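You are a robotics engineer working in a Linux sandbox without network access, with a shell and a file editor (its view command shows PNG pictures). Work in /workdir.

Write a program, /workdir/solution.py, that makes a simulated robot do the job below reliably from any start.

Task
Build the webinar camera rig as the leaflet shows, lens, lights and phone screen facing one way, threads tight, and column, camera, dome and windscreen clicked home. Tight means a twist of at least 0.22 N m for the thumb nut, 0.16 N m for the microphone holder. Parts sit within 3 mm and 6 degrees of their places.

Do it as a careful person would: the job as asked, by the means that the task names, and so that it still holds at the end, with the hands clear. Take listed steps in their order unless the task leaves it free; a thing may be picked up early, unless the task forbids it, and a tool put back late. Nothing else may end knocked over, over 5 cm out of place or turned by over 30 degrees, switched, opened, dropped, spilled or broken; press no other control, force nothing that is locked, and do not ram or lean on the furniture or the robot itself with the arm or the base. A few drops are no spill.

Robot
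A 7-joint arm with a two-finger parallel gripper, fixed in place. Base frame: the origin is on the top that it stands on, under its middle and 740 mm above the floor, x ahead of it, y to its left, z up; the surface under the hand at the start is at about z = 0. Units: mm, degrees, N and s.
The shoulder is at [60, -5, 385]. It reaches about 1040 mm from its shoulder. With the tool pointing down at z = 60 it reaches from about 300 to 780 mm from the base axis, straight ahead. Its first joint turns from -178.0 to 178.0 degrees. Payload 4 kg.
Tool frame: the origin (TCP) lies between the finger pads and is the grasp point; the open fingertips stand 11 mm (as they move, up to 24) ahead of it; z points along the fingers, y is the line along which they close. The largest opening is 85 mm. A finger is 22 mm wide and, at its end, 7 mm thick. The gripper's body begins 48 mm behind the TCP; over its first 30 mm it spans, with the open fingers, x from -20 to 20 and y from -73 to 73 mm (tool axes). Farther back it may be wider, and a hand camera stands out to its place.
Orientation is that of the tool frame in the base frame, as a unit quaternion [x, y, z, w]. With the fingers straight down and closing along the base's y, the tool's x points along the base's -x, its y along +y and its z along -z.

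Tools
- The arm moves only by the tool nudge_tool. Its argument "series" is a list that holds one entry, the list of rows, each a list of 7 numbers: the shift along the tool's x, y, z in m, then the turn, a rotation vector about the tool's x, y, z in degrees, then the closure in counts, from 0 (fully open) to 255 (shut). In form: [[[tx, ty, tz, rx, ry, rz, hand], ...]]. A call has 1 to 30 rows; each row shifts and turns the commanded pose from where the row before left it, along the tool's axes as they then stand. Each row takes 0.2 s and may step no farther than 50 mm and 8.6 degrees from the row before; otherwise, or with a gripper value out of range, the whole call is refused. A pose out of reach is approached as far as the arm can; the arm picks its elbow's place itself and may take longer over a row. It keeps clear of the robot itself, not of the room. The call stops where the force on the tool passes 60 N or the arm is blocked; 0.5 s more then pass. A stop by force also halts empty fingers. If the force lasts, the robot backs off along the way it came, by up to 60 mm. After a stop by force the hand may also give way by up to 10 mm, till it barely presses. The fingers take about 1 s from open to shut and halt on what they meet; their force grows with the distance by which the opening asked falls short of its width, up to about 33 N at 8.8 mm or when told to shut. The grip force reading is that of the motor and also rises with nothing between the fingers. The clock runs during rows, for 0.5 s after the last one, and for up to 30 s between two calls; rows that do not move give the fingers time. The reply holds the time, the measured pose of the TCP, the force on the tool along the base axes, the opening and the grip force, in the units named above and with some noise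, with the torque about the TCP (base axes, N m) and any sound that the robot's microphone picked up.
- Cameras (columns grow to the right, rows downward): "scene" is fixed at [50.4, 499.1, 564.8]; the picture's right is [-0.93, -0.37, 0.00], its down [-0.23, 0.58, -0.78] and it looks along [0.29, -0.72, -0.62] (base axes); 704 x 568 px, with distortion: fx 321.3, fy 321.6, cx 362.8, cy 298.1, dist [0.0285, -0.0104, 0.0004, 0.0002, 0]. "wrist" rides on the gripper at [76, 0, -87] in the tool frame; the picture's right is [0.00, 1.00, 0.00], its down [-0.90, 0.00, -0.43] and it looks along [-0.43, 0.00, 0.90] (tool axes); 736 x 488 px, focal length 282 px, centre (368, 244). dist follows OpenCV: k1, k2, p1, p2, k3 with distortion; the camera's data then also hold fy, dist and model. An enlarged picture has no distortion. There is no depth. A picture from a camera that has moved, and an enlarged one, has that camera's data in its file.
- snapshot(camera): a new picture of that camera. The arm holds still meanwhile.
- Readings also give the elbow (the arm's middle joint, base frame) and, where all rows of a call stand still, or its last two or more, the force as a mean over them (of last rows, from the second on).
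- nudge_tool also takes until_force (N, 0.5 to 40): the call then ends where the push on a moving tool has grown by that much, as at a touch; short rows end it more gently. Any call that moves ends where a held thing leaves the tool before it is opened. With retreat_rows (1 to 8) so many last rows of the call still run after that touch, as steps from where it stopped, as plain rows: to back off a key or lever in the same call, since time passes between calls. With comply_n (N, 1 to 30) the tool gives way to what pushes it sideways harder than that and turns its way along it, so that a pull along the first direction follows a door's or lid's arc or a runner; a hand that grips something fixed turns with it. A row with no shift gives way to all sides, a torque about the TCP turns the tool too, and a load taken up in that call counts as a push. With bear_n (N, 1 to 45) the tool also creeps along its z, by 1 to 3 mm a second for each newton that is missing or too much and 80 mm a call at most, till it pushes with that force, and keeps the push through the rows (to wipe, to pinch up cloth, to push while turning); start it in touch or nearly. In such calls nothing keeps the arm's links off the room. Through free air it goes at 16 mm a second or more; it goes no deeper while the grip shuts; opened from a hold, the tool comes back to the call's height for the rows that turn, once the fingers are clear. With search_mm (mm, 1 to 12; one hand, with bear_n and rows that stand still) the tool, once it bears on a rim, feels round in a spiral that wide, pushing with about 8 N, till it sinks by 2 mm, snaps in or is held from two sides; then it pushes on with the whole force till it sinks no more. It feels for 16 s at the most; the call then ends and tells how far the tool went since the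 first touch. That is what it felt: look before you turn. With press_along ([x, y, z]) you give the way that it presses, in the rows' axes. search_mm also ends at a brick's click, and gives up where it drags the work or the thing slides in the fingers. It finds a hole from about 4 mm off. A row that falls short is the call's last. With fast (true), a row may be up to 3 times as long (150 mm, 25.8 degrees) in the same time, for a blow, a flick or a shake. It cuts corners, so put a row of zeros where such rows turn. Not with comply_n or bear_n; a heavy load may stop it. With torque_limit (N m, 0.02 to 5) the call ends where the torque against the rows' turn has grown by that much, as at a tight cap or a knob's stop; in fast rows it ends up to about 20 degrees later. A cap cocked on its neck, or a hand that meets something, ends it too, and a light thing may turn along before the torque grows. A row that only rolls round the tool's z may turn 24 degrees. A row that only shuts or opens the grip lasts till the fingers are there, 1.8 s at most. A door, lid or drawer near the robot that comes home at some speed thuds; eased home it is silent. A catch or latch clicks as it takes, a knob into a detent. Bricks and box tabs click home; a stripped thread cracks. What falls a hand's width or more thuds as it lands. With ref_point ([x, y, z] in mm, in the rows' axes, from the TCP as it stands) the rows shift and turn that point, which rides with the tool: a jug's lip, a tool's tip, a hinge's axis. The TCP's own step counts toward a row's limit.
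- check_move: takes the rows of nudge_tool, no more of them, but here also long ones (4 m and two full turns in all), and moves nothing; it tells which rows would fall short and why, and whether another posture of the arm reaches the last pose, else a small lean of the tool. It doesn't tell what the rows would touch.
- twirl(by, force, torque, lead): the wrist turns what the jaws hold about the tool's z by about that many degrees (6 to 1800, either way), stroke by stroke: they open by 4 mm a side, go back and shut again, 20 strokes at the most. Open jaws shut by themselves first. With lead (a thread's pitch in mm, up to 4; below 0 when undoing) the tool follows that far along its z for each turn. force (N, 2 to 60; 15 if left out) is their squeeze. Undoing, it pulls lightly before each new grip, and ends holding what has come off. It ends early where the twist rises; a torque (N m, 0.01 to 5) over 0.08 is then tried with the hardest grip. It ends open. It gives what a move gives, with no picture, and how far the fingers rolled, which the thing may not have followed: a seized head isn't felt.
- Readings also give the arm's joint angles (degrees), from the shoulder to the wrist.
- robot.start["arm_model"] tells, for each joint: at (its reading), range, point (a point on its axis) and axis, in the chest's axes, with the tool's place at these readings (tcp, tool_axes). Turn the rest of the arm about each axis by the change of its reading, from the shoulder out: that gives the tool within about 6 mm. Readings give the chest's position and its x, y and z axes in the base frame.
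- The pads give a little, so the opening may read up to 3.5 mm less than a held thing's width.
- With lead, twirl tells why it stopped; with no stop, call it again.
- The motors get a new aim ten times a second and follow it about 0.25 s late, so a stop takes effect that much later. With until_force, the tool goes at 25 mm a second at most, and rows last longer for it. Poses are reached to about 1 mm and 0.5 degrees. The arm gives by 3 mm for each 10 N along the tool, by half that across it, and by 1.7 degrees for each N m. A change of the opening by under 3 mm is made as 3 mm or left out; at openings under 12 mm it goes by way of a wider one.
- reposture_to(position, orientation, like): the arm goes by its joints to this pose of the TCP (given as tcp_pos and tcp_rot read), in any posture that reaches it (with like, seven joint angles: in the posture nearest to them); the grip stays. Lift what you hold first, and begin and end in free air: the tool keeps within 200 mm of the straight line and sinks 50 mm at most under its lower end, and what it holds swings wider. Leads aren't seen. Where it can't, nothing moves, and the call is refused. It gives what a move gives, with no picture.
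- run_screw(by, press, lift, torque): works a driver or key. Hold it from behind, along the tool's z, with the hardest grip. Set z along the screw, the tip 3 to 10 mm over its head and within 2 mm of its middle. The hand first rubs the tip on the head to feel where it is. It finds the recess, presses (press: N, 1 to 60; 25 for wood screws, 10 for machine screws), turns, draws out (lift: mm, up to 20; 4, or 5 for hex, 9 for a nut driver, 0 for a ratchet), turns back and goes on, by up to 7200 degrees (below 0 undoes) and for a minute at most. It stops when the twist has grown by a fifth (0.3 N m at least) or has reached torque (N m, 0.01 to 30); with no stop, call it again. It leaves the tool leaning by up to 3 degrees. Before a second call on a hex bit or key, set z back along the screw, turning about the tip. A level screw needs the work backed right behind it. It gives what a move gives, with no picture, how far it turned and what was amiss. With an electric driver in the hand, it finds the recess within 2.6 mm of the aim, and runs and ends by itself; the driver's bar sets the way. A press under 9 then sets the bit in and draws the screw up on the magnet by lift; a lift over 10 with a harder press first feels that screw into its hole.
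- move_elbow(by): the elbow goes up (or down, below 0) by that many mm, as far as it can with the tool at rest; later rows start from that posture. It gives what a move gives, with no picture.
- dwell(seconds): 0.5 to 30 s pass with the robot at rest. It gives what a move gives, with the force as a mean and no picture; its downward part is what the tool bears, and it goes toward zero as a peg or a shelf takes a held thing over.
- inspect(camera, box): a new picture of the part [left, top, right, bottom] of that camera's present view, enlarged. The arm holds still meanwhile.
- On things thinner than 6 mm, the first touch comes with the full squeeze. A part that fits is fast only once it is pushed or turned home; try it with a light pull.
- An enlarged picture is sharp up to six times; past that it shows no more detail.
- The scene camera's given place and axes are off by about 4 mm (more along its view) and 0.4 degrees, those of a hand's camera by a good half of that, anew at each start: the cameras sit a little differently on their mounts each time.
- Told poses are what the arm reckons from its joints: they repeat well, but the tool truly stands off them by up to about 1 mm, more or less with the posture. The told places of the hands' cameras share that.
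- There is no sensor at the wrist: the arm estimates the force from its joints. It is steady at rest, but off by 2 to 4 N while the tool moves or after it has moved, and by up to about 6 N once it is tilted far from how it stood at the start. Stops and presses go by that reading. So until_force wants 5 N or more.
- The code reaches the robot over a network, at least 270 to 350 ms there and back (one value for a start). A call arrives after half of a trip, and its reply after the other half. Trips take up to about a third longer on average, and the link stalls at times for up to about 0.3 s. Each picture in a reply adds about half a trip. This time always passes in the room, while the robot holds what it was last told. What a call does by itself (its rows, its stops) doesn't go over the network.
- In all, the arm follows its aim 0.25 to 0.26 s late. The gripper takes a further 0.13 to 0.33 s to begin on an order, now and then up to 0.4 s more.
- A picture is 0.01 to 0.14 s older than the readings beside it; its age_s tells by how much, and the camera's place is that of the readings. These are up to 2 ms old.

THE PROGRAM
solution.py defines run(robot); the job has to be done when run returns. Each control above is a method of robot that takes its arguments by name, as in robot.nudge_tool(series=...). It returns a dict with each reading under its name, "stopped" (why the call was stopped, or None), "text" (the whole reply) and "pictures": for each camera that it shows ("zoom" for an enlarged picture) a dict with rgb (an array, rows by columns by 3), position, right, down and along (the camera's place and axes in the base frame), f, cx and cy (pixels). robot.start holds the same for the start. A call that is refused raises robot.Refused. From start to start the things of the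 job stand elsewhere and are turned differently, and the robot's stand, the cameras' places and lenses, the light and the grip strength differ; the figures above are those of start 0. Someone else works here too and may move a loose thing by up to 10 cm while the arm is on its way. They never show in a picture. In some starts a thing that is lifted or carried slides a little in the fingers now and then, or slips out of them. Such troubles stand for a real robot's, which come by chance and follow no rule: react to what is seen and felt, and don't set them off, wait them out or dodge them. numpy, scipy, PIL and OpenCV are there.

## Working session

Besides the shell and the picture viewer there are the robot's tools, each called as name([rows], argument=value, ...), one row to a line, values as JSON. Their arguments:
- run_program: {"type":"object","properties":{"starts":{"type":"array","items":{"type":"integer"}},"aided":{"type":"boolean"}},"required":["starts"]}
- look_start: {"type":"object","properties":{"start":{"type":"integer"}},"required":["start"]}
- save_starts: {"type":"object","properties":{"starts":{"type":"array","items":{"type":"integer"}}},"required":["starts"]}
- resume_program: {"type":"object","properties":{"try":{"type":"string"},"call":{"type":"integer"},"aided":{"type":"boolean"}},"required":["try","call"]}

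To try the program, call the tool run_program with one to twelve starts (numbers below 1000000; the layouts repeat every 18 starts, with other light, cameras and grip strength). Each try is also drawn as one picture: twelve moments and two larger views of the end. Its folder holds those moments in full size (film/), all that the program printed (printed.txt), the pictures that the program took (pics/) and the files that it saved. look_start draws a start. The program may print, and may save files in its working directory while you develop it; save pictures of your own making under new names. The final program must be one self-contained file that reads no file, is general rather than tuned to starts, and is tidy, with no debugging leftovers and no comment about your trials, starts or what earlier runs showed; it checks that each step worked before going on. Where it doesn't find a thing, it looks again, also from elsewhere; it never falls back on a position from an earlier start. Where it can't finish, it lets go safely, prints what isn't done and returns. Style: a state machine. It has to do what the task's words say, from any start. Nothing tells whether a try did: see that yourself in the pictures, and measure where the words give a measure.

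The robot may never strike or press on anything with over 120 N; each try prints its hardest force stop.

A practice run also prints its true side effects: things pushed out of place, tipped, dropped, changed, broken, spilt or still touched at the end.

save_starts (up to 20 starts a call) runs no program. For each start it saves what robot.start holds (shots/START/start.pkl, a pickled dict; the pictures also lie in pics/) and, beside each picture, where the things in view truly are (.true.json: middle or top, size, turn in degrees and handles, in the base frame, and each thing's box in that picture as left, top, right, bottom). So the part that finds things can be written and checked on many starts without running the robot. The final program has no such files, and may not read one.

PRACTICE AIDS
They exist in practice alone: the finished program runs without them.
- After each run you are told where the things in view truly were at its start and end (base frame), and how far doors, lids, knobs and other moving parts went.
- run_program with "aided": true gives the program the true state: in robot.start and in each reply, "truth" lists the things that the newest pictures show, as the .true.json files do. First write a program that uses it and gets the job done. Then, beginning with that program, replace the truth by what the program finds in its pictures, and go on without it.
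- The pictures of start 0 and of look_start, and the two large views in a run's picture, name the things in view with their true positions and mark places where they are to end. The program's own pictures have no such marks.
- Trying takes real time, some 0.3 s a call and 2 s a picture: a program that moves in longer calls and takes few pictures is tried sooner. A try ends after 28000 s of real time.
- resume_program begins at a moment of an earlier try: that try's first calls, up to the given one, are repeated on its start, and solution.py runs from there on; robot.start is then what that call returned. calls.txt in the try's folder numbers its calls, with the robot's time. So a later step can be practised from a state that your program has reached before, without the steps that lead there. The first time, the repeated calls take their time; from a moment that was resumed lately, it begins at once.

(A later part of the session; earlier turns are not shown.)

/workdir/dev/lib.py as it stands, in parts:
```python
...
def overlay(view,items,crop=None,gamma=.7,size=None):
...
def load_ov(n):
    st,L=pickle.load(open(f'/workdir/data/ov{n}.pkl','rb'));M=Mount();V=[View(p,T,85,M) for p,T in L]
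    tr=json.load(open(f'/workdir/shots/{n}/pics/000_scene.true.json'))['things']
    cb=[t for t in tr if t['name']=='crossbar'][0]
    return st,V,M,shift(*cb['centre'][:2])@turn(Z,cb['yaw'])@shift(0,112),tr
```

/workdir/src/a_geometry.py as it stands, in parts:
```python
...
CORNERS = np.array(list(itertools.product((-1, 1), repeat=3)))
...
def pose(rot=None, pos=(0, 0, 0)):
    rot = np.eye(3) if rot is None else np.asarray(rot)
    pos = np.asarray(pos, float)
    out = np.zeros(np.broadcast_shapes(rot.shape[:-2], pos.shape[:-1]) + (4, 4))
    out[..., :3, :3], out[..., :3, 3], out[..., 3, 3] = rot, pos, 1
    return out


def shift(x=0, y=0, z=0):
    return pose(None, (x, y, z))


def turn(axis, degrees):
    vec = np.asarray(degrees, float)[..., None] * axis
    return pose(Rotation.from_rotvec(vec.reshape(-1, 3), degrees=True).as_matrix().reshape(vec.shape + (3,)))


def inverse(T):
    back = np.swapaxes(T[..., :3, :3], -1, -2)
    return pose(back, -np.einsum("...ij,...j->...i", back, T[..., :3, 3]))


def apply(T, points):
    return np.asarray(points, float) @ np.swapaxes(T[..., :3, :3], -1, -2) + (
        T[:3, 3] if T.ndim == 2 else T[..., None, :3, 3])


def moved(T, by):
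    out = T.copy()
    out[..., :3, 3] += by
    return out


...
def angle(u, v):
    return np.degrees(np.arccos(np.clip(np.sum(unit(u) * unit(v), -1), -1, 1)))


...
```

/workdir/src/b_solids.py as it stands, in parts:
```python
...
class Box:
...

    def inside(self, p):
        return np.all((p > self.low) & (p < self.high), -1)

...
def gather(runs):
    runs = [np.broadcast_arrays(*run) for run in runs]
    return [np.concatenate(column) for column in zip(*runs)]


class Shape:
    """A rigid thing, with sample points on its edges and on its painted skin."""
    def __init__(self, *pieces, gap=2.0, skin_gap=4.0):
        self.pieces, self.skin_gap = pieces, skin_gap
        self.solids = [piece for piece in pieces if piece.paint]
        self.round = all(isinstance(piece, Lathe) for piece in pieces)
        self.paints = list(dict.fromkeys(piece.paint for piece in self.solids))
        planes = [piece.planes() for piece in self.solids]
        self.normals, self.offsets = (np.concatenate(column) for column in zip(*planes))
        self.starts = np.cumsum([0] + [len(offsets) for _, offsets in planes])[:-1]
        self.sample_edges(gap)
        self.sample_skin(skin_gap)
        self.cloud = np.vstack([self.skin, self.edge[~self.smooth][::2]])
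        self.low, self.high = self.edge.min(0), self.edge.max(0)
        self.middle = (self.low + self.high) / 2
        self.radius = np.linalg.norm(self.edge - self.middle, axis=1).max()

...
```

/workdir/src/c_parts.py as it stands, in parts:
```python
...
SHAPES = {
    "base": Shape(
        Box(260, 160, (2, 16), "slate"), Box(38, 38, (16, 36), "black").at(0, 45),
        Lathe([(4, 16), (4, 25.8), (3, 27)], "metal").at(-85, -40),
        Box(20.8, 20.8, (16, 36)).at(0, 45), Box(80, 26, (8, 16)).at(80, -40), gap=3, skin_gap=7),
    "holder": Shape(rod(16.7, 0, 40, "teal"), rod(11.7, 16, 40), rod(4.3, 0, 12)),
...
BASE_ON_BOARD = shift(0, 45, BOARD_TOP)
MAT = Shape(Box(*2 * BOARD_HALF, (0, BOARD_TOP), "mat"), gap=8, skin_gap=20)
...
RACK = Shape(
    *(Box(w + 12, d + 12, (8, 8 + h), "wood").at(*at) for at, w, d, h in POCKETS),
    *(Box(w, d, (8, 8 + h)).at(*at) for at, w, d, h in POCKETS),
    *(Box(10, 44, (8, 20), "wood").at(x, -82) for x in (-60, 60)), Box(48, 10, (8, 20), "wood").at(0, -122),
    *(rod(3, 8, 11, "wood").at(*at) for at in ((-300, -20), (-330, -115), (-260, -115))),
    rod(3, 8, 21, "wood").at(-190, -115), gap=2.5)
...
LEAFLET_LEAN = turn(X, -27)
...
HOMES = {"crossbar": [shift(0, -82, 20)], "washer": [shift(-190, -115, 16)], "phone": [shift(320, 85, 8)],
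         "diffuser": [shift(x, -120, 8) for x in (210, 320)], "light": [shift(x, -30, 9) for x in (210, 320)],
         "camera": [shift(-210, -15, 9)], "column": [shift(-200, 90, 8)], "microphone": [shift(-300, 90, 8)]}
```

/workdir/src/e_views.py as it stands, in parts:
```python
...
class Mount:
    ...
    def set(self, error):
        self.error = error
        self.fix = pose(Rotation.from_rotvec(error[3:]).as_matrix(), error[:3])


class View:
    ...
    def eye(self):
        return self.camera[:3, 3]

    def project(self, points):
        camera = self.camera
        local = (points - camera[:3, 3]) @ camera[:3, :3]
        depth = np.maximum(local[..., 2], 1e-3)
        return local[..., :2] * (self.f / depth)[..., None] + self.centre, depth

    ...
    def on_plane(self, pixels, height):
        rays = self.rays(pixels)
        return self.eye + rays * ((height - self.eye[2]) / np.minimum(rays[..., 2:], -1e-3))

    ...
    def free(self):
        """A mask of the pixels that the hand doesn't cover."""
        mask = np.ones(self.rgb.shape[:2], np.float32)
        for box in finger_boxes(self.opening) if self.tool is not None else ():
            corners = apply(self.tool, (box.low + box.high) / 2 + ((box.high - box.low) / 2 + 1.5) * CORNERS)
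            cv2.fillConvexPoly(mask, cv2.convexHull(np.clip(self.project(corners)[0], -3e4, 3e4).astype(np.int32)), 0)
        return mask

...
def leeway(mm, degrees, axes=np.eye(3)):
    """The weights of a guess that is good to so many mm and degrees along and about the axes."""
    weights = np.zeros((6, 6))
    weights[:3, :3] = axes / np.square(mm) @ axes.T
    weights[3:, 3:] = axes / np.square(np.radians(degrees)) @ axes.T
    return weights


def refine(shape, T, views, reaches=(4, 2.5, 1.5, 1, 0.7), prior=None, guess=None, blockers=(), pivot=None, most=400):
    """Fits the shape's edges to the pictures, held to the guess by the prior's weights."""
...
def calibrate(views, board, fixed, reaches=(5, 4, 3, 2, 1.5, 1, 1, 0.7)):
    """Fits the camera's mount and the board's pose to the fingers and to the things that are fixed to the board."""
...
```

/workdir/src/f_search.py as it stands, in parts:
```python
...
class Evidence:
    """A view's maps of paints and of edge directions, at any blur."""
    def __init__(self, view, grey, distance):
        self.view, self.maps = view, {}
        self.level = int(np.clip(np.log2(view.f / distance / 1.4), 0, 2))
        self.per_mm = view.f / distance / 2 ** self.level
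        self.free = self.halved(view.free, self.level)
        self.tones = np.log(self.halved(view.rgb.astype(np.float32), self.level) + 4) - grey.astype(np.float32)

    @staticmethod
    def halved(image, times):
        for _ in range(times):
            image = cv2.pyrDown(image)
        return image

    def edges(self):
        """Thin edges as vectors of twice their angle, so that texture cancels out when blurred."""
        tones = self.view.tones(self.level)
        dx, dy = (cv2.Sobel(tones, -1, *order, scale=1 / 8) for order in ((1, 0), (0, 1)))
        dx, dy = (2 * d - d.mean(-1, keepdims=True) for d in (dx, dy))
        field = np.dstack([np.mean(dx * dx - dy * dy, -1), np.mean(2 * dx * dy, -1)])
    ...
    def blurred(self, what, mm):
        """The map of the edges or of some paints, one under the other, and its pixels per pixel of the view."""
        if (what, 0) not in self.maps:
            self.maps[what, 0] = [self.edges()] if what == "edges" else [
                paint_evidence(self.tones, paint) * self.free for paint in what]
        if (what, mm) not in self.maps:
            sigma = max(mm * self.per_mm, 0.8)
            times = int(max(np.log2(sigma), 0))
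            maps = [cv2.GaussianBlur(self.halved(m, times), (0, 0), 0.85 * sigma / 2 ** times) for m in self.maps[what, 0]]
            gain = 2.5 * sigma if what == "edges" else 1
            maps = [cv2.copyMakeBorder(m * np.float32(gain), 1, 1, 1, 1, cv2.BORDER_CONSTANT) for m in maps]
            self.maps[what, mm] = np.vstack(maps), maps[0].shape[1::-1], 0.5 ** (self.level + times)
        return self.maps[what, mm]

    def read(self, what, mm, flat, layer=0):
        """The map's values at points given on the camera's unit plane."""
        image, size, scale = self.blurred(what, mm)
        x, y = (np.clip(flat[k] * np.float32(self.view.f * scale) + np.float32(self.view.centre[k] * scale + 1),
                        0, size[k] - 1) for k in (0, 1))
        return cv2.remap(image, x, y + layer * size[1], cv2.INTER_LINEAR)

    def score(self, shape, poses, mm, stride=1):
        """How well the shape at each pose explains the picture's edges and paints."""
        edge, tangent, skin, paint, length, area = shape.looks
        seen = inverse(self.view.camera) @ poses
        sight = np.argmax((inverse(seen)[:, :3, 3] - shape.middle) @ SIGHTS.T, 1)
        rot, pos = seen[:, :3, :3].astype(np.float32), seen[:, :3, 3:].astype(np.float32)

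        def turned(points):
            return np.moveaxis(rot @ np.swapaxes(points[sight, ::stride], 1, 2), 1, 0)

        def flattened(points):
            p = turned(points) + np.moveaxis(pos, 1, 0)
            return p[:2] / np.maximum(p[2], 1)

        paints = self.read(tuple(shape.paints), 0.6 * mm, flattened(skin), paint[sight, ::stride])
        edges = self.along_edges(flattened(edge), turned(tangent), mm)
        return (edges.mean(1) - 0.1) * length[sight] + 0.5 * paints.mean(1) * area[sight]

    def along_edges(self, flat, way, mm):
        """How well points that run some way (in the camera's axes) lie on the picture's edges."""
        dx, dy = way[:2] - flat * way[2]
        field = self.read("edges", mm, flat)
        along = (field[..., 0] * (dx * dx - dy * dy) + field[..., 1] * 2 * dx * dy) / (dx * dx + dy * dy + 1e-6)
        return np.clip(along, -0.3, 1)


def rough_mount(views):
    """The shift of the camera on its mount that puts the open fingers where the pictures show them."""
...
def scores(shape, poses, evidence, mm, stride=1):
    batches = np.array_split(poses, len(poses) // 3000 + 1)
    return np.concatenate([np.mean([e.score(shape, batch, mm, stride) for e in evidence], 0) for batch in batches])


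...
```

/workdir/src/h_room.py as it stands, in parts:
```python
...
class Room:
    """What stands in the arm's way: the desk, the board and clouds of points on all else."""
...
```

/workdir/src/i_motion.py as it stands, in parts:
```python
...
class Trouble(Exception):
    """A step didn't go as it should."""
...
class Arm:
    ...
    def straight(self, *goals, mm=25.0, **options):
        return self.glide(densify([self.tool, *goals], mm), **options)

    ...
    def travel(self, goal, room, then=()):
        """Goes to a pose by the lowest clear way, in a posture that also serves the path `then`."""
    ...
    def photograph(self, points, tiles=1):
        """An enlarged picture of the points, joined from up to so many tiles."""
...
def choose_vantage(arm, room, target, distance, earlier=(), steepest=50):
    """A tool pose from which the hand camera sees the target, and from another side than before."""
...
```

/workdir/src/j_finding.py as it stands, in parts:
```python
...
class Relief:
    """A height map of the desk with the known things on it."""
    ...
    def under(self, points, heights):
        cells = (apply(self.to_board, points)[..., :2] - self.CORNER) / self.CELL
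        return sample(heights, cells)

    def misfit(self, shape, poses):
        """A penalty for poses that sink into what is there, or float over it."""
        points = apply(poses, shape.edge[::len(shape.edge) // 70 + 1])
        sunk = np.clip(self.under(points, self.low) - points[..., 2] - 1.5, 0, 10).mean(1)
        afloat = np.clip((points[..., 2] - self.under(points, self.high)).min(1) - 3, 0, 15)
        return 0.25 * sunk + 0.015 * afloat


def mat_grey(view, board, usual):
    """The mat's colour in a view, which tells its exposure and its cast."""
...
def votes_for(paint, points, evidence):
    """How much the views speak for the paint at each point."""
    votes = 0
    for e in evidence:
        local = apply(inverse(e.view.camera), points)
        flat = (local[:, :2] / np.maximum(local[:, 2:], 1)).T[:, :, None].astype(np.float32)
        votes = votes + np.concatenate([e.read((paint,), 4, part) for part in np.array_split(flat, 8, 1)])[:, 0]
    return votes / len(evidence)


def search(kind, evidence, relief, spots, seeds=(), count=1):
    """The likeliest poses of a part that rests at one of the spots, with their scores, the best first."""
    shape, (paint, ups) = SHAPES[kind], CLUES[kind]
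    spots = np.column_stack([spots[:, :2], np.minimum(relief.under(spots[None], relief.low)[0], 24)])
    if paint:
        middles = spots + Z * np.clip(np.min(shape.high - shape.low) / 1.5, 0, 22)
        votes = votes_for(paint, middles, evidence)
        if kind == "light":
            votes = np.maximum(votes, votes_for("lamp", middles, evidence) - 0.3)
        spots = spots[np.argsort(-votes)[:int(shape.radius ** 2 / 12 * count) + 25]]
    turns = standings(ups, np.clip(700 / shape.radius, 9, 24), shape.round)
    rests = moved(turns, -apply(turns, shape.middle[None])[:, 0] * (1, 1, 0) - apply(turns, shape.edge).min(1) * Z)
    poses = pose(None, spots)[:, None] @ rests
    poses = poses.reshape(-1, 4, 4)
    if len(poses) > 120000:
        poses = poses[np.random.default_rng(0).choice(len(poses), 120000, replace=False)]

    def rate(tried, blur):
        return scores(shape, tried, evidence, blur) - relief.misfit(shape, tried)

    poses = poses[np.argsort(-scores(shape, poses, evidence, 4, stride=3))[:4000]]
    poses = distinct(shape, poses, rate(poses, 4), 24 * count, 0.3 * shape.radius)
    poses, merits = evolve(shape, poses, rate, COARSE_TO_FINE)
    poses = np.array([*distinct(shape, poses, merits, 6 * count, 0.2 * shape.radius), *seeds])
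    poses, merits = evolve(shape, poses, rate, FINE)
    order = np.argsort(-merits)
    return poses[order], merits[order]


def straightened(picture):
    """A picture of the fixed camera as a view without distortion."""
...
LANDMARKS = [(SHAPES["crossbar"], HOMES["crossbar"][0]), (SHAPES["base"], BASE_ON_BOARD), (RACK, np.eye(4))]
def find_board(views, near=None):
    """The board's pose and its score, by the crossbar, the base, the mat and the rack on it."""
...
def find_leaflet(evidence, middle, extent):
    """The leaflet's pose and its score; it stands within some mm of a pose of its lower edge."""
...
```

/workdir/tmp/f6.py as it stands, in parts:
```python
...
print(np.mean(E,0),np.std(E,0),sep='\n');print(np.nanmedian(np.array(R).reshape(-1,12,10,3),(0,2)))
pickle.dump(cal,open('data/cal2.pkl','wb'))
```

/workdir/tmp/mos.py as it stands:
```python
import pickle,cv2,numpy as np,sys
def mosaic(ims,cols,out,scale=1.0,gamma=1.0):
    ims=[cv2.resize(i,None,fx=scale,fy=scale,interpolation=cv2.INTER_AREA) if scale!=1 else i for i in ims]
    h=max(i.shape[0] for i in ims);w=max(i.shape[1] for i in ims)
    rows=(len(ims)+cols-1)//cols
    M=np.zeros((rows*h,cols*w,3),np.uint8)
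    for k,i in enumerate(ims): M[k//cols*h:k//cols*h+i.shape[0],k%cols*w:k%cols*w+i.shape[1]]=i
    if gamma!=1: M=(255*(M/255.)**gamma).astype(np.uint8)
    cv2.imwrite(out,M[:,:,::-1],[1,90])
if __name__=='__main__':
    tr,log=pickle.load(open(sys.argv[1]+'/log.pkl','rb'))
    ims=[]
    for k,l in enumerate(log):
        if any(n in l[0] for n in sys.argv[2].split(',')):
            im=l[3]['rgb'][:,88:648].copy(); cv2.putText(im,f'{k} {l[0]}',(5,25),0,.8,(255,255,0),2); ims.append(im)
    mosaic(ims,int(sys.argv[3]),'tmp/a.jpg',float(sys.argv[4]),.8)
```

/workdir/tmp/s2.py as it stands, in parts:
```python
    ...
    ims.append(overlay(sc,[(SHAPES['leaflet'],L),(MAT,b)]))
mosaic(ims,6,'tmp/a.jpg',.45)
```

```bash
cd /workdir && cat > src/k_bench.py <<'E'
# ------------------------------------------------------- what is known so far

KIT = ["crossbar", "phone", "diffuser", "diffuser", "washer", "holder", "nut", "windscreen", "dome", "cradle",
       "camera", "light", "light", "column", "microphone"]
# Stretches of the desk in the board's frame: middle, half size, and the distance and number of looks they take.
ZONES = {"left": ((-290, 0), (200, 220), 400, 3), "middle": ((0, 0), (150, 220), 330, 2),
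         "right": ((290, 0), (190, 220), 380, 3)}
USUAL_ZONE = {"crossbar": "middle", "phone": "right", "diffuser": "right", "light": "right", "cradle": "right"}
LEAFLET_PLACE = shift(0, 230)
UNSEEN = [(Shape(Box(940, 440, (0, 100), "any"), gap=30, skin_gap=30), np.eye(4)),
          (Shape(Box(70, 12, (0, 145), "any")), HOMES["phone"][0]),
          (Shape(Box(560, (0, 30), (0, 300), "any"), gap=20, skin_gap=20), LEAFLET_PLACE @ shift(0, -15) @ LEAFLET_LEAN)]
FOUND = 0.5


class Thing:
    def __init__(self, kind):
        self.kind, self.pose, self.views, self.built = kind, None, [], False

    @property
    def shape(self):
        return SHAPES[self.kind]

    @property
    def middle(self):
        return apply(self.pose, self.shape.middle)

    def frame(self, margin):
        """The corners of a box round it."""
        return apply(self.pose, self.shape.middle + (self.shape.high - self.shape.middle + margin) * CORNERS)


class Bench:
    """Where the board and all things stand, and the ways of finding that out."""

    def __init__(self, arm):
        self.arm, self.board, self.cast = arm, None, None
        self.base, self.leaflet = Thing("base"), Thing("leaflet")
        self.parts = [Thing(kind) for kind in KIT]

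    def standing(self, *but):
        things = [t for t in (self.base, self.leaflet, *self.parts) if t.pose is not None and t not in but]
        return [(RACK, self.board)] + [(t.shape, t.pose) for t in things]

    def room(self, *but):
        return Room(self.board, self.standing(*but))

    def relief(self, *but):
        return Relief(self.board, self.standing(self.leaflet, *but))

    def evidence(self, views, point):
        return [Evidence(v, mat_grey(v, self.board, self.cast), np.linalg.norm(v.eye - point)) for v in views]

    def go_and_look(self, room, points, distance, earlier=(), tiles=1):
        """A picture of the points from a side that is unlike the earlier ones."""
        for tool in itertools.islice(choose_vantage(self.arm, room, points, distance, [v.eye for v in earlier]), 6):
            if self.arm.travel(tool, room):
                return self.arm.photograph(points, tiles)
        raise Trouble("no place to look from")

    def look_over(self, zone, room):
        middle, half, distance, count = ZONES[zone]
        points, views = apply(self.board, np.r_[middle, 25] + CORNERS * np.r_[half, 25] * (0.88, 0.88, 1)), []
        for _ in range(count):
            views.append(self.go_and_look(room, points, distance, views, tiles=2))
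        return views

    def scene(self):
        return straightened(self.arm.robot.snapshot(camera="scene")["pictures"]["scene"])

    def place_board(self):
        """Finds the board roughly, from where the hand is and if need be from around there."""
        arm, pictures = self.arm, self.arm.robot.start["pictures"]
        views, start = [straightened(pictures["scene"]), View(pictures["wrist"], arm.tool, arm.opening, arm.mount)], arm.tool
        for swivel in (25, -25, None):
            self.board, merit = find_board(views)
            if merit > 1.2:
                return
            if swivel:
                arm.straight(turn(Z, swivel) @ moved(start, 60 * Z))
                views = [self.scene(), arm.photograph()]
        raise Trouble("the board isn't to be seen")

    def survey(self):
        self.place_board()
        arm, unseen = self.arm, Room(self.board, [(shape, self.board @ T) for shape, T in UNSEEN])
        order = sorted(ZONES, key=lambda z: ZONES[z][0][0], reverse=apply(inverse(self.board), arm.tool[:3, 3])[0] > 0)
        seen, wide = {}, []
        for zone in order:
            seen[zone] = self.look_over(zone, unseen)
            wide.append(self.scene())
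            if zone == "middle":
                wide.append(self.go_and_look(unseen, apply(self.board @ LEAFLET_PLACE, CORNERS * (330, 90, 120) + (0, 50, 120)), 480))
        self.take_stock(seen, wide)

    def take_stock(self, seen, wide):
        views = sum(seen.values(), [])
        self.arm.mount.set(rough_mount(views))
        self.board = calibrate(views, find_board(views, self.board)[0], LANDMARKS)
        greys = np.array([mat_grey(v, self.board, None) for v in views])
        self.cast = np.median(greys - greys.mean(1, keepdims=True), 0)
        self.base.pose = self.board @ BASE_ON_BOARD
        place = self.board @ LEAFLET_PLACE
        self.leaflet.pose = find_leaflet(self.evidence(wide, place[:3, 3]), place, 150)[0]
        self.identify(seen)

    def identify(self, seen):
        """Looks for every missing part in the views of the zones, in its usual zone first."""
        evidence = {zone: self.evidence(views, apply(self.board, (*ZONES[zone][0], 20))) for zone, views in seen.items()}
        for usual in (True, False):
            for thing, zone in itertools.product(self.parts, seen):
                if thing.pose is None and usual == (USUAL_ZONE.get(thing.kind, "left") == zone):
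                    self.seek(thing, zone, evidence[zone])

    def seek(self, thing, zone, evidence):
        shape, relief = thing.shape, self.relief(thing)
        taken = [t.middle for t in self.parts if t.pose is not None]
        homes = [self.board @ T for T in HOMES.get(thing.kind, ())]
        homes = [T for T in homes if np.linalg.norm(apply(T, shape.middle) - taken, axis=1).min() > 15] if taken else homes
        if thing.kind in RACKED and homes:
            merits = scores(shape, np.array(homes), evidence, 1.5)
            if merits.max() > 0.6 * FOUND:
                thing.pose, thing.merit = homes[merits.argmax()], merits.max()
                return
        middle, half = np.array(ZONES[zone][:2])
        spots = np.array(list(itertools.product(*(np.arange(c - h - 15, c + h + 15, 6) for c, h in zip(middle, half)), [0])))
        poses, merits = search(thing.kind, evidence, relief, apply(self.board, spots), homes)
        thing.merit = merits[0]
        if merits[0] > FOUND:
            thing.pose = refine(shape, poses[0], [e.view for e in evidence], (1.5, 1), leeway(1.5, 4))


E
python3 - <<'E'
import re
p='/workdir/src/c_parts.py';s=open(p).read()
s=s.replace('''"microphone": [shift(-300, 90, 8)]}
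''','''"microphone": [shift(-300, 90, 8)]}
RACKED = ("crossbar", "washer", "phone", "diffuser")
''');open(p,'w').write(s)
p='/workdir/src/j_finding.py';s=open(p).read()
s=s.replace("def search(kind, evidence, relief, spots, seeds=(), count=1):","def search(kind, evidence, relief, spots, seeds=()):")
s=s.replace("spots = spots[np.argsort(-votes)[:int(shape.radius ** 2 / 12 * count) + 25]]","spots = spots[np.argsort(-votes)[:int(shape.radius ** 2 / (3 if paint == \"black\" else 12)) + 25]]")
s=s.replace("24 * count","32").replace("6 * count","8")
open(p,'w').write(s)
E
cat > tmp/s3.py <<'E'
exec(open('/workdir/dev/lib.py').read())
TN={'holder':'microphone holder','nut':'thumb nut','dome':'signal dome','windscreen':'foam windscreen','cradle':'phone cradle','camera':'small camera','light':'video light','microphone':'pencil microphone','column':'square column','washer':'thick washer','phone':'pink phone'}
class A: pass
import os
for n in eval(sys.argv[1]):
    st,V,M,B,tr=load_ov(n);a=A();a.mount=M;b=Bench(a);b.board=B@shift(2,-2)@turn(Z,.4);t=time.time()
    seen={z:[] for z in ZONES}
    order=[V[:3],V[3:5],V[5:]]
    if np.mean([apply(inverse(B),v.on_plane(v.size*[.5,.25],20))[0] for v in V[:3]])>0: order=order[::-1]
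    b.take_stock(dict(zip(ZONES,order)),[straightened(st['pictures']['scene'])])
    line=f'{n} {time.time()-t:.0f}s: '
    for p in b.parts:
        line+=f'{p.kind[:4]} {p.merit:.2f} '
        if p.pose is None: line+='**LOST** ';continue
        tt=min((t for t in tr if t['name']==TN.get(p.kind,p.kind)),key=lambda t:np.linalg.norm(p.middle-t['centre']))
        err=np.linalg.norm(p.middle-tt['centre']);dt=angle(p.pose[:3,2],Z)-tt['tilt']
        if err>3.5 or abs(dt)>7: line+=f'**e{err:.0f} t{dt:.0f}** '
    print(line,flush=True)
    pickle.dump((b.board,b.leaflet.pose,[(p.kind,p.pose) for p in b.parts]),open(f'data/st{n}.pkl','wb'))
E
export OMP_NUM_THREADS=1 OPENBLAS_NUM_THREADS=1
(timeout 560 python3 tmp/s3.py "range(0,9)" > tmp/o1.txt 2>&1 &  timeout 560 python3 tmp/s3.py "range(9,18)" > tmp/o2.txt 2>&1; wait); cat tmp/o1.txt tmp/o2.txt
```

```text
0 20s: cros 1.61 phon 0.78 diff 0.59 diff 0.56 wash 1.43 hold 1.11 nut 0.70 wind 0.79 dome 0.97 crad 1.40 came 0.56 ligh 1.35 ligh 0.97 colu 0.65 **e4 t-0** micr 0.74 
1 22s: cros 1.43 phon 0.79 diff 0.57 diff 0.54 wash 1.52 hold 1.09 nut 1.01 wind 0.93 dome 1.03 crad 1.30 came 0.59 ligh 0.85 ligh 0.78 colu 0.26 **LOST** micr 0.42 **LOST** 
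2 17s: cros 1.47 phon 0.96 diff 0.59 diff 0.58 wash 1.48 hold 0.99 nut 1.06 wind 0.78 dome 0.96 crad 1.31 came 0.64 ligh 0.97 ligh 0.88 colu 0.86 micr 0.63 
3 16s: cros 1.46 phon 0.94 diff 0.58 diff 0.51 wash 1.54 hold 1.22 nut 1.17 wind 0.97 dome 1.03 crad 1.13 came 0.62 ligh 0.59 **e296 t28** ligh 0.69 colu 0.55 **e4 t0** micr 0.61 
4 17s: cros 1.52 phon 0.79 diff 0.61 diff 0.57 wash 1.51 hold 1.16 nut 0.83 wind 0.90 dome 0.94 crad 1.16 came 0.54 **e14 t2** ligh 0.90 ligh 0.90 colu 0.51 **e441 t-1** micr 0.66 
5 17s: cros 1.45 phon 0.84 diff 0.58 diff 0.56 wash 1.58 hold 1.22 nut 0.61 wind 0.69 dome 1.06 crad 1.15 came 0.69 ligh 1.44 ligh 1.25 colu 0.84 **e4 t0** micr 0.70 
6 22s: cros 1.47 phon 0.84 diff 0.54 diff 0.53 wash 1.32 hold 1.10 nut 0.96 **e4 t2** wind 0.84 dome 0.92 crad 1.27 came 0.59 **e3 t176** ligh 1.27 ligh 1.14 colu 0.32 **LOST** micr 0.51 **e481 t24** 
7 17s: cros 1.61 phon 0.61 diff 0.58 diff 0.57 wash 1.65 hold 0.79 nut 1.16 wind 0.92 dome 0.96 crad 1.26 came 0.64 ligh 0.99 ligh 0.72 colu 0.76 micr 0.51 **e172 t85** 
8 20s: cros 1.46 phon 0.78 diff 0.60 diff 0.57 wash 1.59 hold 1.06 nut 1.00 wind 0.79 dome 1.02 crad 1.32 came 0.52 ligh 0.89 ligh 0.70 **e17 t-22** colu 0.59 micr 0.43 **LOST** 
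9 20s: cros 1.50 phon 0.78 diff 0.62 diff 0.56 wash 1.48 hold 1.10 nut 1.10 wind 0.86 dome 0.94 crad 1.48 came 0.68 ligh 1.04 ligh 0.87 colu 0.74 micr 0.51 
10 18s: cros 1.43 phon 0.92 diff 0.63 diff 0.57 wash 1.26 hold 0.99 nut 1.24 wind 1.15 dome 1.09 crad 1.41 came 0.58 ligh 0.90 ligh 0.83 colu 0.70 micr 0.74 
11 21s: cros 1.37 phon 0.99 diff 0.57 diff 0.52 wash 1.46 hold 1.09 nut -0.06 **LOST** wind 0.90 dome 0.91 crad 1.39 came 0.67 ligh 0.99 ligh 0.73 colu 0.65 **e5 t-1** micr 0.43 **LOST** 
12 17s: cros 1.62 phon 0.73 diff 0.52 diff 0.41 wash 1.57 hold 1.15 nut 1.20 wind 0.96 dome 0.97 crad 1.12 came 0.71 ligh 1.12 ligh 0.62 colu 0.83 micr 0.60 
13 16s: cros 1.54 phon 0.85 diff 0.57 diff 0.56 wash 0.92 hold 1.19 nut 1.11 wind 0.64 dome 1.04 crad 1.28 came 0.68 ligh 0.89 ligh 0.78 colu 0.77 **e4 t-0** micr 0.64 
14 18s: cros 1.43 phon 0.91 diff 0.59 diff 0.55 wash 1.48 hold 1.07 nut 0.92 wind 0.79 dome 0.97 crad 1.40 came 0.62 ligh 1.23 ligh 0.74 colu 0.61 micr 0.42 **LOST** 
15 19s: cros 1.51 phon 0.83 diff 0.59 diff 0.58 wash 1.44 hold 1.18 nut 0.65 wind 1.03 dome 0.88 crad 0.31 **LOST** came 0.63 ligh 1.24 ligh 0.83 colu 0.78 micr 0.65 
16 20s: cros 1.47 phon 0.97 diff 0.58 diff 0.56 wash 1.55 hold 1.21 nut 1.13 wind 0.96 dome 1.00 crad 1.19 came 0.68 ligh 1.00 ligh 0.94 colu 0.71 **e4 t0** micr 0.43 **LOST** 
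17 23s: cros 1.42 phon 0.95 diff 0.62 diff 0.55 wash 1.29 hold 1.11 nut 0.89 wind 0.87 dome 0.98 crad 1.28 came 0.61 ligh 0.91 ligh 0.86 colu 0.35 **LOST** micr 0.43 **LOST** 
```

```bash
cd /workdir && cat > tmp/s4.py <<'E'
exec(open('/workdir/dev/lib.py').read())
TN={'holder':'microphone holder','nut':'thumb nut','dome':'signal dome','windscreen':'foam windscreen','cradle':'phone cradle','camera':'small camera','light':'video light','microphone':'pencil microphone','column':'square column','washer':'thick washer','phone':'pink phone'}
cal=pickle.load(open('data/cal2.pkl','rb'));ims=[]
for a in sys.argv[1:]:
    n,kind,*k=a.split(':');n=int(n);st,V,M,B,tr=load_ov(n);M.set(cal[n][0])
    tt=[t for t in tr if t['name']==TN[kind]][int(k[0]) if k else 0];c=np.array(tt['centre'])
    order=[V[:3],V[5:]];vs=min(order,key=lambda vs:np.linalg.norm(np.mean([v.on_plane(v.size*[.5,.25],20) for v in vs],0)-c))
    for v in vs:
        u,d=v.project(c);r=95*v.f/d;s=200/(2*r)
        im=cv2.warpAffine((255*(v.rgb/255.)**.7).astype(np.uint8),np.array([[s,0,(r-u[0])*s],[0,s,(r-u[1])*s]]),(200,200));cv2.putText(im,a,(2,14),0,.5,(255,255,0));ims.append(im)
mosaic(ims,9,'tmp/a.jpg')
E
timeout 200 python3 tmp/s4.py 1:column 1:microphone 3:light:0 3:light:1 4:camera 4:column 6:column 6:microphone 7:microphone 8:light:0 8:microphone 11:nut 11:microphone 14:microphone 15:cradle 16:microphone 17:column 17:microphone
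```

```text
(no output)
```

View /workdir/tmp/a.jpg

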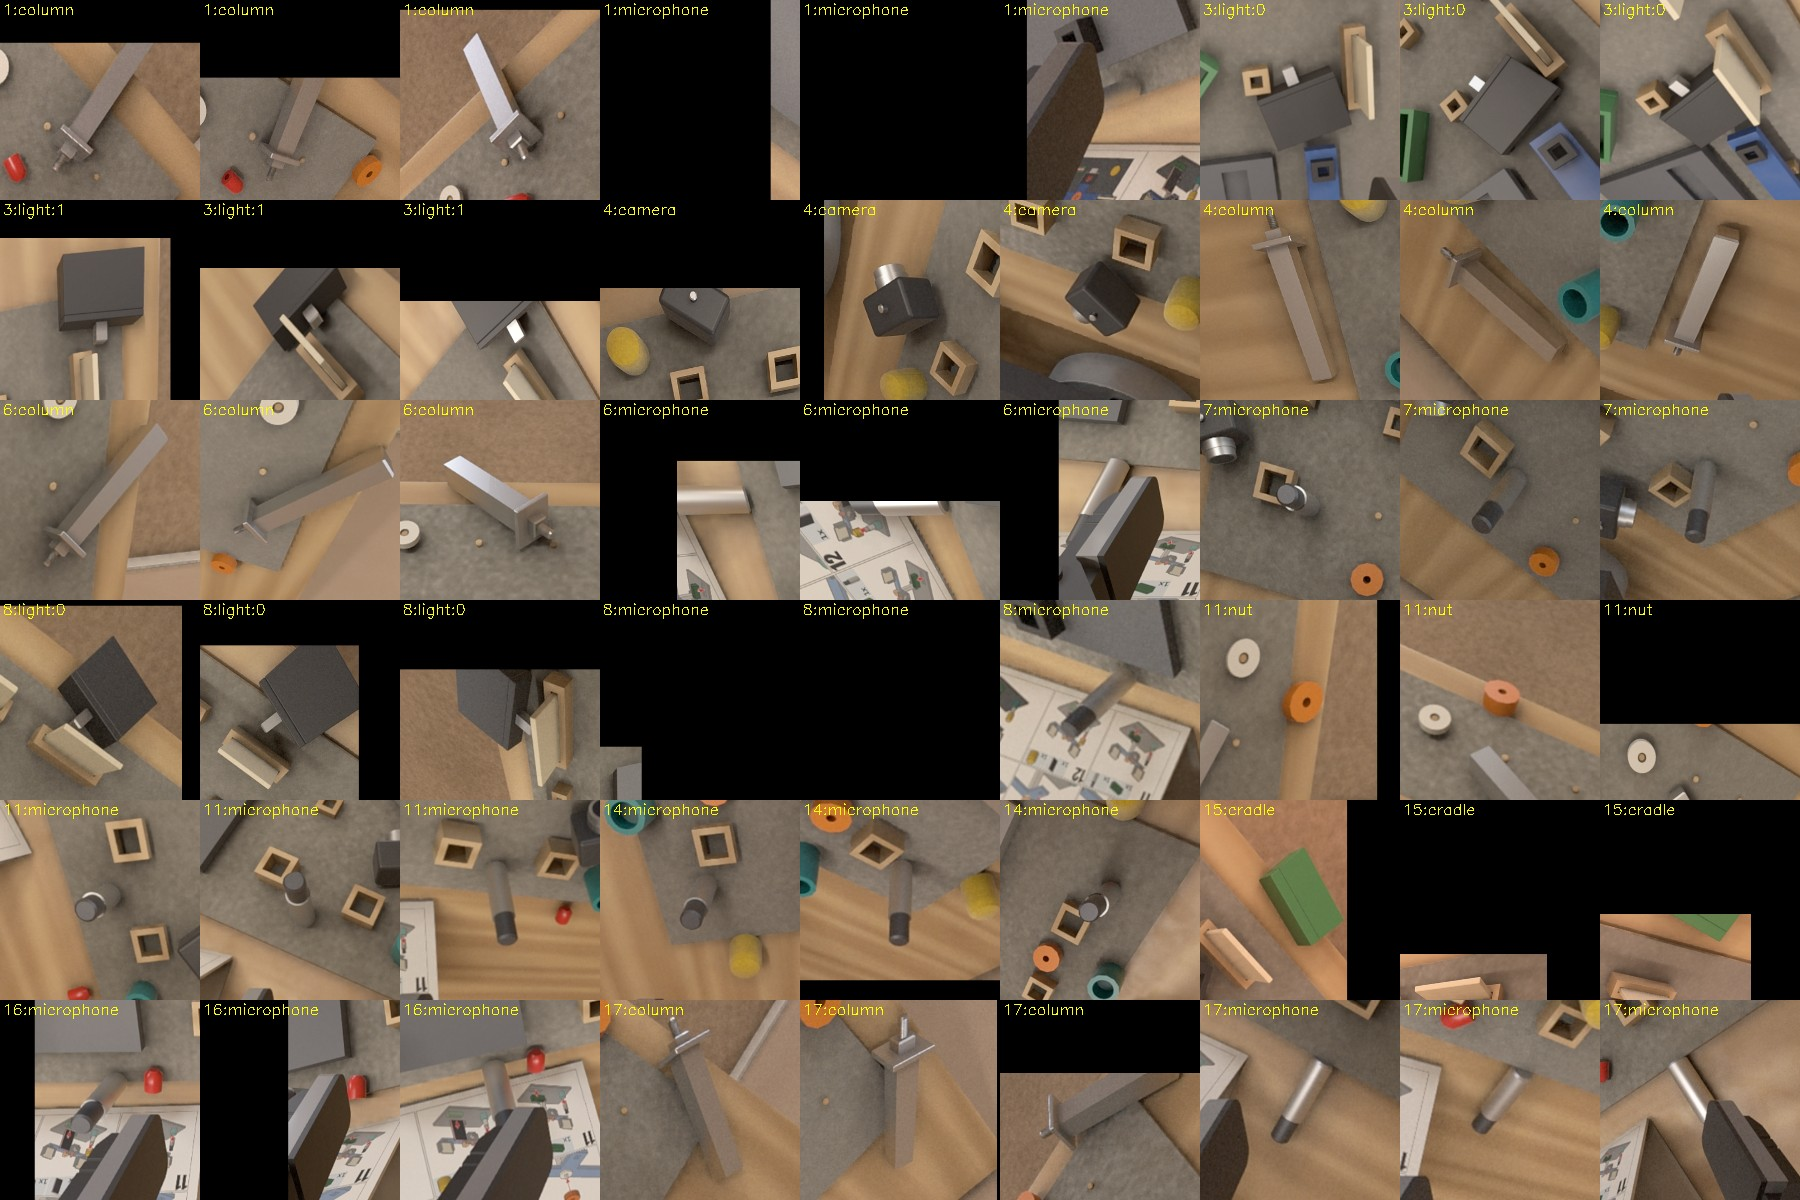

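```bash
cd /workdir && python3 - <<'E'
def sub(p,a,b):
    s=open(p).read(); assert a in s,(p,a); open(p,'w').write(s.replace(a,b))
f='/workdir/src/f_search.py'
sub(f,'''        self.tones = np.log(self.halved(view.rgb.astype(np.float32), self.level) + 4) - grey.astype(np.float32)
''','''        self.tones = np.log(self.halved(view.rgb.astype(np.float32), self.level) + 4) - grey.astype(np.float32)
        self.open = cv2.copyMakeBorder(self.free, 1, 1, 1, 1, cv2.BORDER_CONSTANT)

    def explain(self, shape, T, filled=True):
        """Takes the pixels of a known thing, or only its outlines, out of all scores."""
        for outline in shape.outlines:
            pixels, depth = self.view.project(apply(T, outline))
            if depth.min() > 10:
                hull = cv2.convexHull(np.clip(8 * (pixels / 2 ** self.level + 1), -1e6, 1e6).astype(np.int32))
                cv2.polylines(self.open, [hull], True, 0, int(2 * self.per_mm) + 1, shift=3)
                if filled:
                    cv2.fillConvexPoly(self.open, hull, 0, shift=3)
''')
sub(f,'''        if (what, 0) not in self.maps:
''','''        if what == "open":
            return self.open, self.open.shape[::-1], 0.5 ** self.level
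        if (what, 0) not in self.maps:
''')
sub(f,'''"""How well the shape at each pose explains the picture's edges and paints."""''','''"""How well the shape at each pose explains the picture's edges and paints, and what share of it is seen."""''')
sub(f,'''        paints = self.read(tuple(shape.paints), 0.6 * mm, flattened(skin), paint[sight, ::stride])
        edges = self.along_edges(flattened(edge), turned(tangent), mm)
        return (edges.mean(1) - 0.1) * length[sight] + 0.5 * paints.mean(1) * area[sight]
''','''        skin, edge = flattened(skin), flattened(edge)
        paints = self.read(tuple(shape.paints), 0.6 * mm, skin, paint[sight, ::stride]) * self.read("open", 0, skin)
        shown = self.read("open", 0, edge)
        edges = (self.along_edges(edge, turned(tangent), mm) - 0.1) * shown
        return edges.mean(1) * length[sight] + 0.5 * paints.mean(1) * area[sight], shown.mean(1)
''')
sub(f,'''    batches = np.array_split(poses, len(poses) // 3000 + 1)
    return np.concatenate([np.mean([e.score(shape, batch, mm, stride) for e in evidence], 0) for batch in batches])
''','''    """The mean score in the views that show each pose; it counts for less where these are few."""
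    batches = np.array_split(poses, len(poses) // 3000 + 1)
    total, shown = np.hstack([np.sum([e.score(shape, batch, mm, stride) for e in evidence], 0) for batch in batches])
    return total / np.sqrt((shown + 0.01) * np.maximum(shown, min(len(evidence), 2.5)))
''')
b='/workdir/src/b_solids.py'
sub(b,'''        self.cloud = np.vstack(''','''        self.outlines = [gather(piece.edges(1000))[0] if isinstance(piece, Lathe) else piece.corners() for piece in self.solids]
        self.cloud = np.vstack(''')
sub(b,'''    def inside(self, p):
        return np.all((p > self.low)''','''    def corners(self, margin=0.0):
        return (self.low + self.high) / 2 + ((self.high - self.low) / 2 + margin) * CORNERS

    def inside(self, p):
        return np.all((p > self.low)''')
sub('/workdir/src/e_views.py',"corners = apply(self.tool, (box.low + box.high) / 2 + ((box.high - box.low) / 2 + 1.5) * CORNERS)","corners = apply(self.tool, box.corners(1.5))")
j='/workdir/src/j_finding.py'
sub(j,'''    def misfit(self''','''    def rest(self, shape, turns, spots):
        """Poses that are turned so, have their middles over the spots, and lie on what is there."""
        points = apply(turns, shape.edge[::len(shape.edge) // 40 + 1])
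        middles = apply(turns, shape.middle[None])
        poses = moved(turns, -middles[:, 0] * (1, 1, 0)) + pose(None, spots * (1, 1, 0))[:, None] - np.eye(4)
        for row, spot in zip(poses, spots):
            row[:, 2, 3] = np.max(self.under(points - middles + spot, self.low) - points[..., 2], 1)
        return poses.reshape(-1, 4, 4)

    def misfit(self''')
sub(j,'''    rests = moved(turns, -apply(turns, shape.middle[None])[:, 0] * (1, 1, 0) - apply(turns, shape.edge).min(1) * Z)
    poses = pose(None, spots)[:, None] @ rests
    poses = poses.reshape(-1, 4, 4)
    if len(poses) > 120000:
        poses = poses[np.random.default_rng(0).choice(len(poses), 120000, replace=False)]

    def rate(tried, blur):
        return scores(shape, tried, evidence, blur) - relief.misfit(shape, tried)
''','''    poses = relief.rest(shape, turns, spots)
    if len(poses) > 160000:
        poses = poses[np.random.default_rng(0).choice(len(poses), 160000, replace=False)]

    def rate(tried, blur):
        return scores(shape, tried, evidence, blur) - relief.misfit(shape, tried) + 0.02 * tried[:, 2, 2]
''')
sub(j,'''        votes = votes + np.concatenate([e.read((paint,), 4, part) for part in np.array_split(flat, 8, 1)])[:, 0]
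    return votes / len(evidence)''','''        reads = np.hstack([[e.read((paint,), 4, part), e.read("open", 0, part)] for part in np.array_split(flat, 8, 1)])
        votes, shown = votes + (reads[0] * reads[1])[:, 0], shown + reads[1, :, 0]
    return votes / (shown + 0.7)''')
sub(j,"    votes = 0\n","    votes = shown = 0\n")
k='/workdir/src/k_bench.py'
sub(k,'''        evidence = {zone: self.evidence(views, apply(self.board, (*ZONES[zone][0], 20))) for zone, views in seen.items()}
        for usual in (True, False):
            for thing, zone in itertools.product(self.parts, seen):
                if thing.pose is None and usual == (USUAL_ZONE.get(thing.kind, "left") == zone):
                    self.seek(thing, zone, evidence[zone])
''','''        evidence = {zone: self.evidence(views, apply(self.board, (*ZONES[zone][0], 20))) for zone, views in seen.items()}
        everywhere = sum(evidence.values(), [])
        for usual, thing in itertools.product((True, False), self.parts):
            for zone in seen:
                if thing.pose is None and usual == (USUAL_ZONE.get(thing.kind, "left") == zone):
                    self.explain(evidence[zone], thing)
                    self.seek(thing, zone, evidence[zone])

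    def explain(self, evidence, *but):
        for e in evidence:
            e.forget()
            for shape, T in [(MAT, self.board), *self.standing(*but)]:
                e.explain(shape, T, filled=shape not in (MAT, self.base.shape))
''')
sub(k,"        everywhere = sum(evidence.values(), [])\n","")
sub(f,'''        self.open = cv2.copyMakeBorder(self.free, 1, 1, 1, 1, cv2.BORDER_CONSTANT)
''','''        self.forget()

    def forget(self):
        self.open = cv2.copyMakeBorder(self.free, 1, 1, 1, 1, cv2.BORDER_CONSTANT)
''')
sub(k,"FOUND = 0.5","FOUND = 0.3")
E
export OMP_NUM_THREADS=1 OPENBLAS_NUM_THREADS=1
(timeout 560 python3 tmp/s3.py "range(0,9)" > tmp/o1.txt 2>&1 &  timeout 560 python3 tmp/s3.py "range(9,18)" > tmp/o2.txt 2>&1; wait); cat tmp/o1.txt tmp/o2.txt
```

```text
0 30s: cros 1.49 phon 0.95 diff 0.58 diff 0.54 wash 1.50 hold 1.15 nut 0.77 wind 0.80 dome 1.00 crad 1.50 came 0.66 ligh 1.39 ligh 0.97 colu 0.69 **e4 t-0** micr 0.72 
1 27s: cros 1.32 phon 0.75 diff 0.67 diff 0.62 wash 1.58 hold 1.14 nut 1.16 wind 0.93 dome 1.04 crad 1.34 came 0.62 ligh 0.98 ligh 0.93 colu 0.50 **e439 t8** micr 0.37 **e91 t105** 
2 27s: cros 1.36 phon 1.13 diff 0.51 diff 0.50 wash 1.52 hold 1.02 nut 1.11 wind 0.77 dome 1.02 crad 1.32 came 0.66 ligh 1.04 ligh 0.97 colu 0.92 micr 0.63 
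3 26s: cros 1.33 phon 1.10 diff 0.50 diff 0.49 wash 1.60 hold 1.21 nut 1.18 wind 1.00 dome 1.06 crad 1.14 came 0.61 ligh 0.86 ligh 0.83 colu 0.61 **e4 t-0** micr 0.60 
4 27s: cros 1.49 phon 0.94 diff 0.65 diff 0.65 wash 1.55 hold 1.18 nut 1.10 wind 0.91 dome 0.95 crad 1.19 came 0.56 **e11 t8** ligh 0.99 ligh 0.83 colu 0.49 micr 0.70 
5 26s: cros 1.34 phon 0.87 diff 0.59 diff 0.54 wash 1.64 hold 1.23 nut 0.57 wind 0.72 dome 1.06 crad 1.36 came 0.72 ligh 1.42 ligh 1.28 colu 0.87 **e4 t0** micr 0.68 
6 26s: cros 1.34 phon 0.83 diff 0.48 diff 0.45 wash 1.38 hold 1.12 nut 0.97 wind 0.88 dome 0.92 crad 1.32 came 0.62 ligh 1.21 ligh 1.28 colu 0.43 **e5 t1** micr 0.50 
7 26s: cros 1.47 phon 0.65 diff 0.92 diff 0.89 wash 1.68 hold 1.08 nut 1.19 wind 0.93 dome 0.96 crad 1.41 came 0.66 ligh 1.02 ligh 1.01 colu 0.79 micr 0.68 
8 29s: cros 1.44 phon 0.92 diff 0.69 diff 0.66 wash 1.63 hold 1.13 nut 0.96 wind 0.94 dome 1.02 crad 1.32 came 0.64 ligh 0.92 ligh 0.85 colu 0.60 micr 0.67 
9 30s: cros 1.38 phon 0.92 diff 0.61 diff 0.55 wash 1.55 hold 1.14 nut 1.12 wind 0.90 dome 0.94 crad 1.51 came 0.73 ligh 1.03 ligh 0.87 colu 0.78 micr 0.47 
10 27s: cros 1.34 phon 0.96 diff 0.56 diff 0.47 wash 1.26 hold 1.13 nut 1.24 wind 1.16 dome 1.14 crad 1.45 came 0.71 ligh 1.00 ligh 0.93 colu 0.66 micr 0.76 
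11 27s: cros 1.26 phon 1.08 diff 0.60 diff 0.53 wash 1.51 hold 1.11 nut 0.64 wind 0.88 dome 0.91 crad 1.40 came 0.68 ligh 0.98 ligh 0.78 colu 0.67 **e5 t-1** micr 0.42 **e168 t89** 
12 27s: cros 1.58 phon 0.84 diff 0.65 diff 0.59 wash 1.62 hold 1.17 nut 1.22 wind 0.99 dome 0.96 crad 1.28 came 0.69 ligh 1.19 ligh 0.78 colu 0.85 micr 0.74 
13 27s: cros 1.41 phon 0.91 diff 0.53 diff 0.46 wash 1.02 hold 1.19 nut 1.13 wind 0.86 dome 1.06 crad 1.30 came 0.70 ligh 0.96 ligh 0.79 colu 0.81 micr 0.40 **e318 t88** 
14 26s: cros 1.35 phon 1.02 diff 0.59 diff 0.57 wash 1.55 hold 1.09 nut 0.94 wind 0.79 dome 0.95 crad 1.37 came 0.66 ligh 1.20 ligh 0.87 colu 0.62 micr 0.67 
15 26s: cros 1.38 phon 0.98 diff 0.64 diff 0.58 wash 1.48 hold 1.15 nut 0.68 wind 1.01 dome 0.99 crad 0.84 came 0.63 ligh 1.23 ligh 0.87 colu 0.83 micr 0.70 
16 29s: cros 1.36 phon 1.05 diff 0.60 diff 0.54 wash 1.62 hold 1.24 nut 1.14 wind 0.98 dome 0.98 crad 1.22 came 0.68 ligh 1.09 **e18 t2** ligh 1.03 colu 0.83 **e4 t0** micr 0.51 **e133 t92** 
17 26s: cros 1.30 phon 1.06 diff 0.61 diff 0.54 wash 1.42 hold 1.13 nut 0.96 wind 1.01 dome 1.03 crad 1.30 came 0.62 ligh 0.98 ligh 0.89 colu 0.52 micr 0.60 
```

```bash
cd /workdir && cat > tmp/s5.py <<'E'
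exec(open('/workdir/dev/lib.py').read())
cal=pickle.load(open('data/cal2.pkl','rb'));ims=[]
for a in sys.argv[1:]:
    n,kind,*k=a.split(':');n=int(n);st,V,M,B,tr=load_ov(n);M.set(cal[n][0])
    b,l,P=pickle.load(open(f'data/st{n}.pkl','rb'));T=[p for kk,p in P if kk==kind][int(k[0]) if k else 0];c=apply(T,SHAPES[kind].middle);print(a,apply(inverse(b),c))
    order=[V[:3],V[5:]];vs=min(order,key=lambda vs:np.linalg.norm(np.mean([v.on_plane(v.size*[.5,.25],20) for v in vs],0)-c))
    for v in vs:
        im=overlay(v,[(SHAPES[kind],T)],1.6,size=200);cv2.putText(im,a,(2,14),0,.5,(255,255,0));ims.append(im)
mosaic(ims,9,'tmp/a.jpg')
E
timeout 200 python3 tmp/s5.py 1:column 1:microphone 4:camera 11:microphone 13:microphone 16:microphone 16:light 9:microphone 0:camera
```

```text
1:column [-132.11  250.08   16.49]
1:microphone [-80.52 224.82  45.11]
4:camera [-283.12  152.73   32.34]
11:microphone [-117.2   219.42    6.27]
13:microphone [-109.33  225.77    9.15]
16:microphone [ 22.59 207.19   9.94]
16:light [238.2  -81.67  20.48]
9:microphone [-96.97 158.16  53.71]
0:camera [-367.98  142.21   35.21]
```

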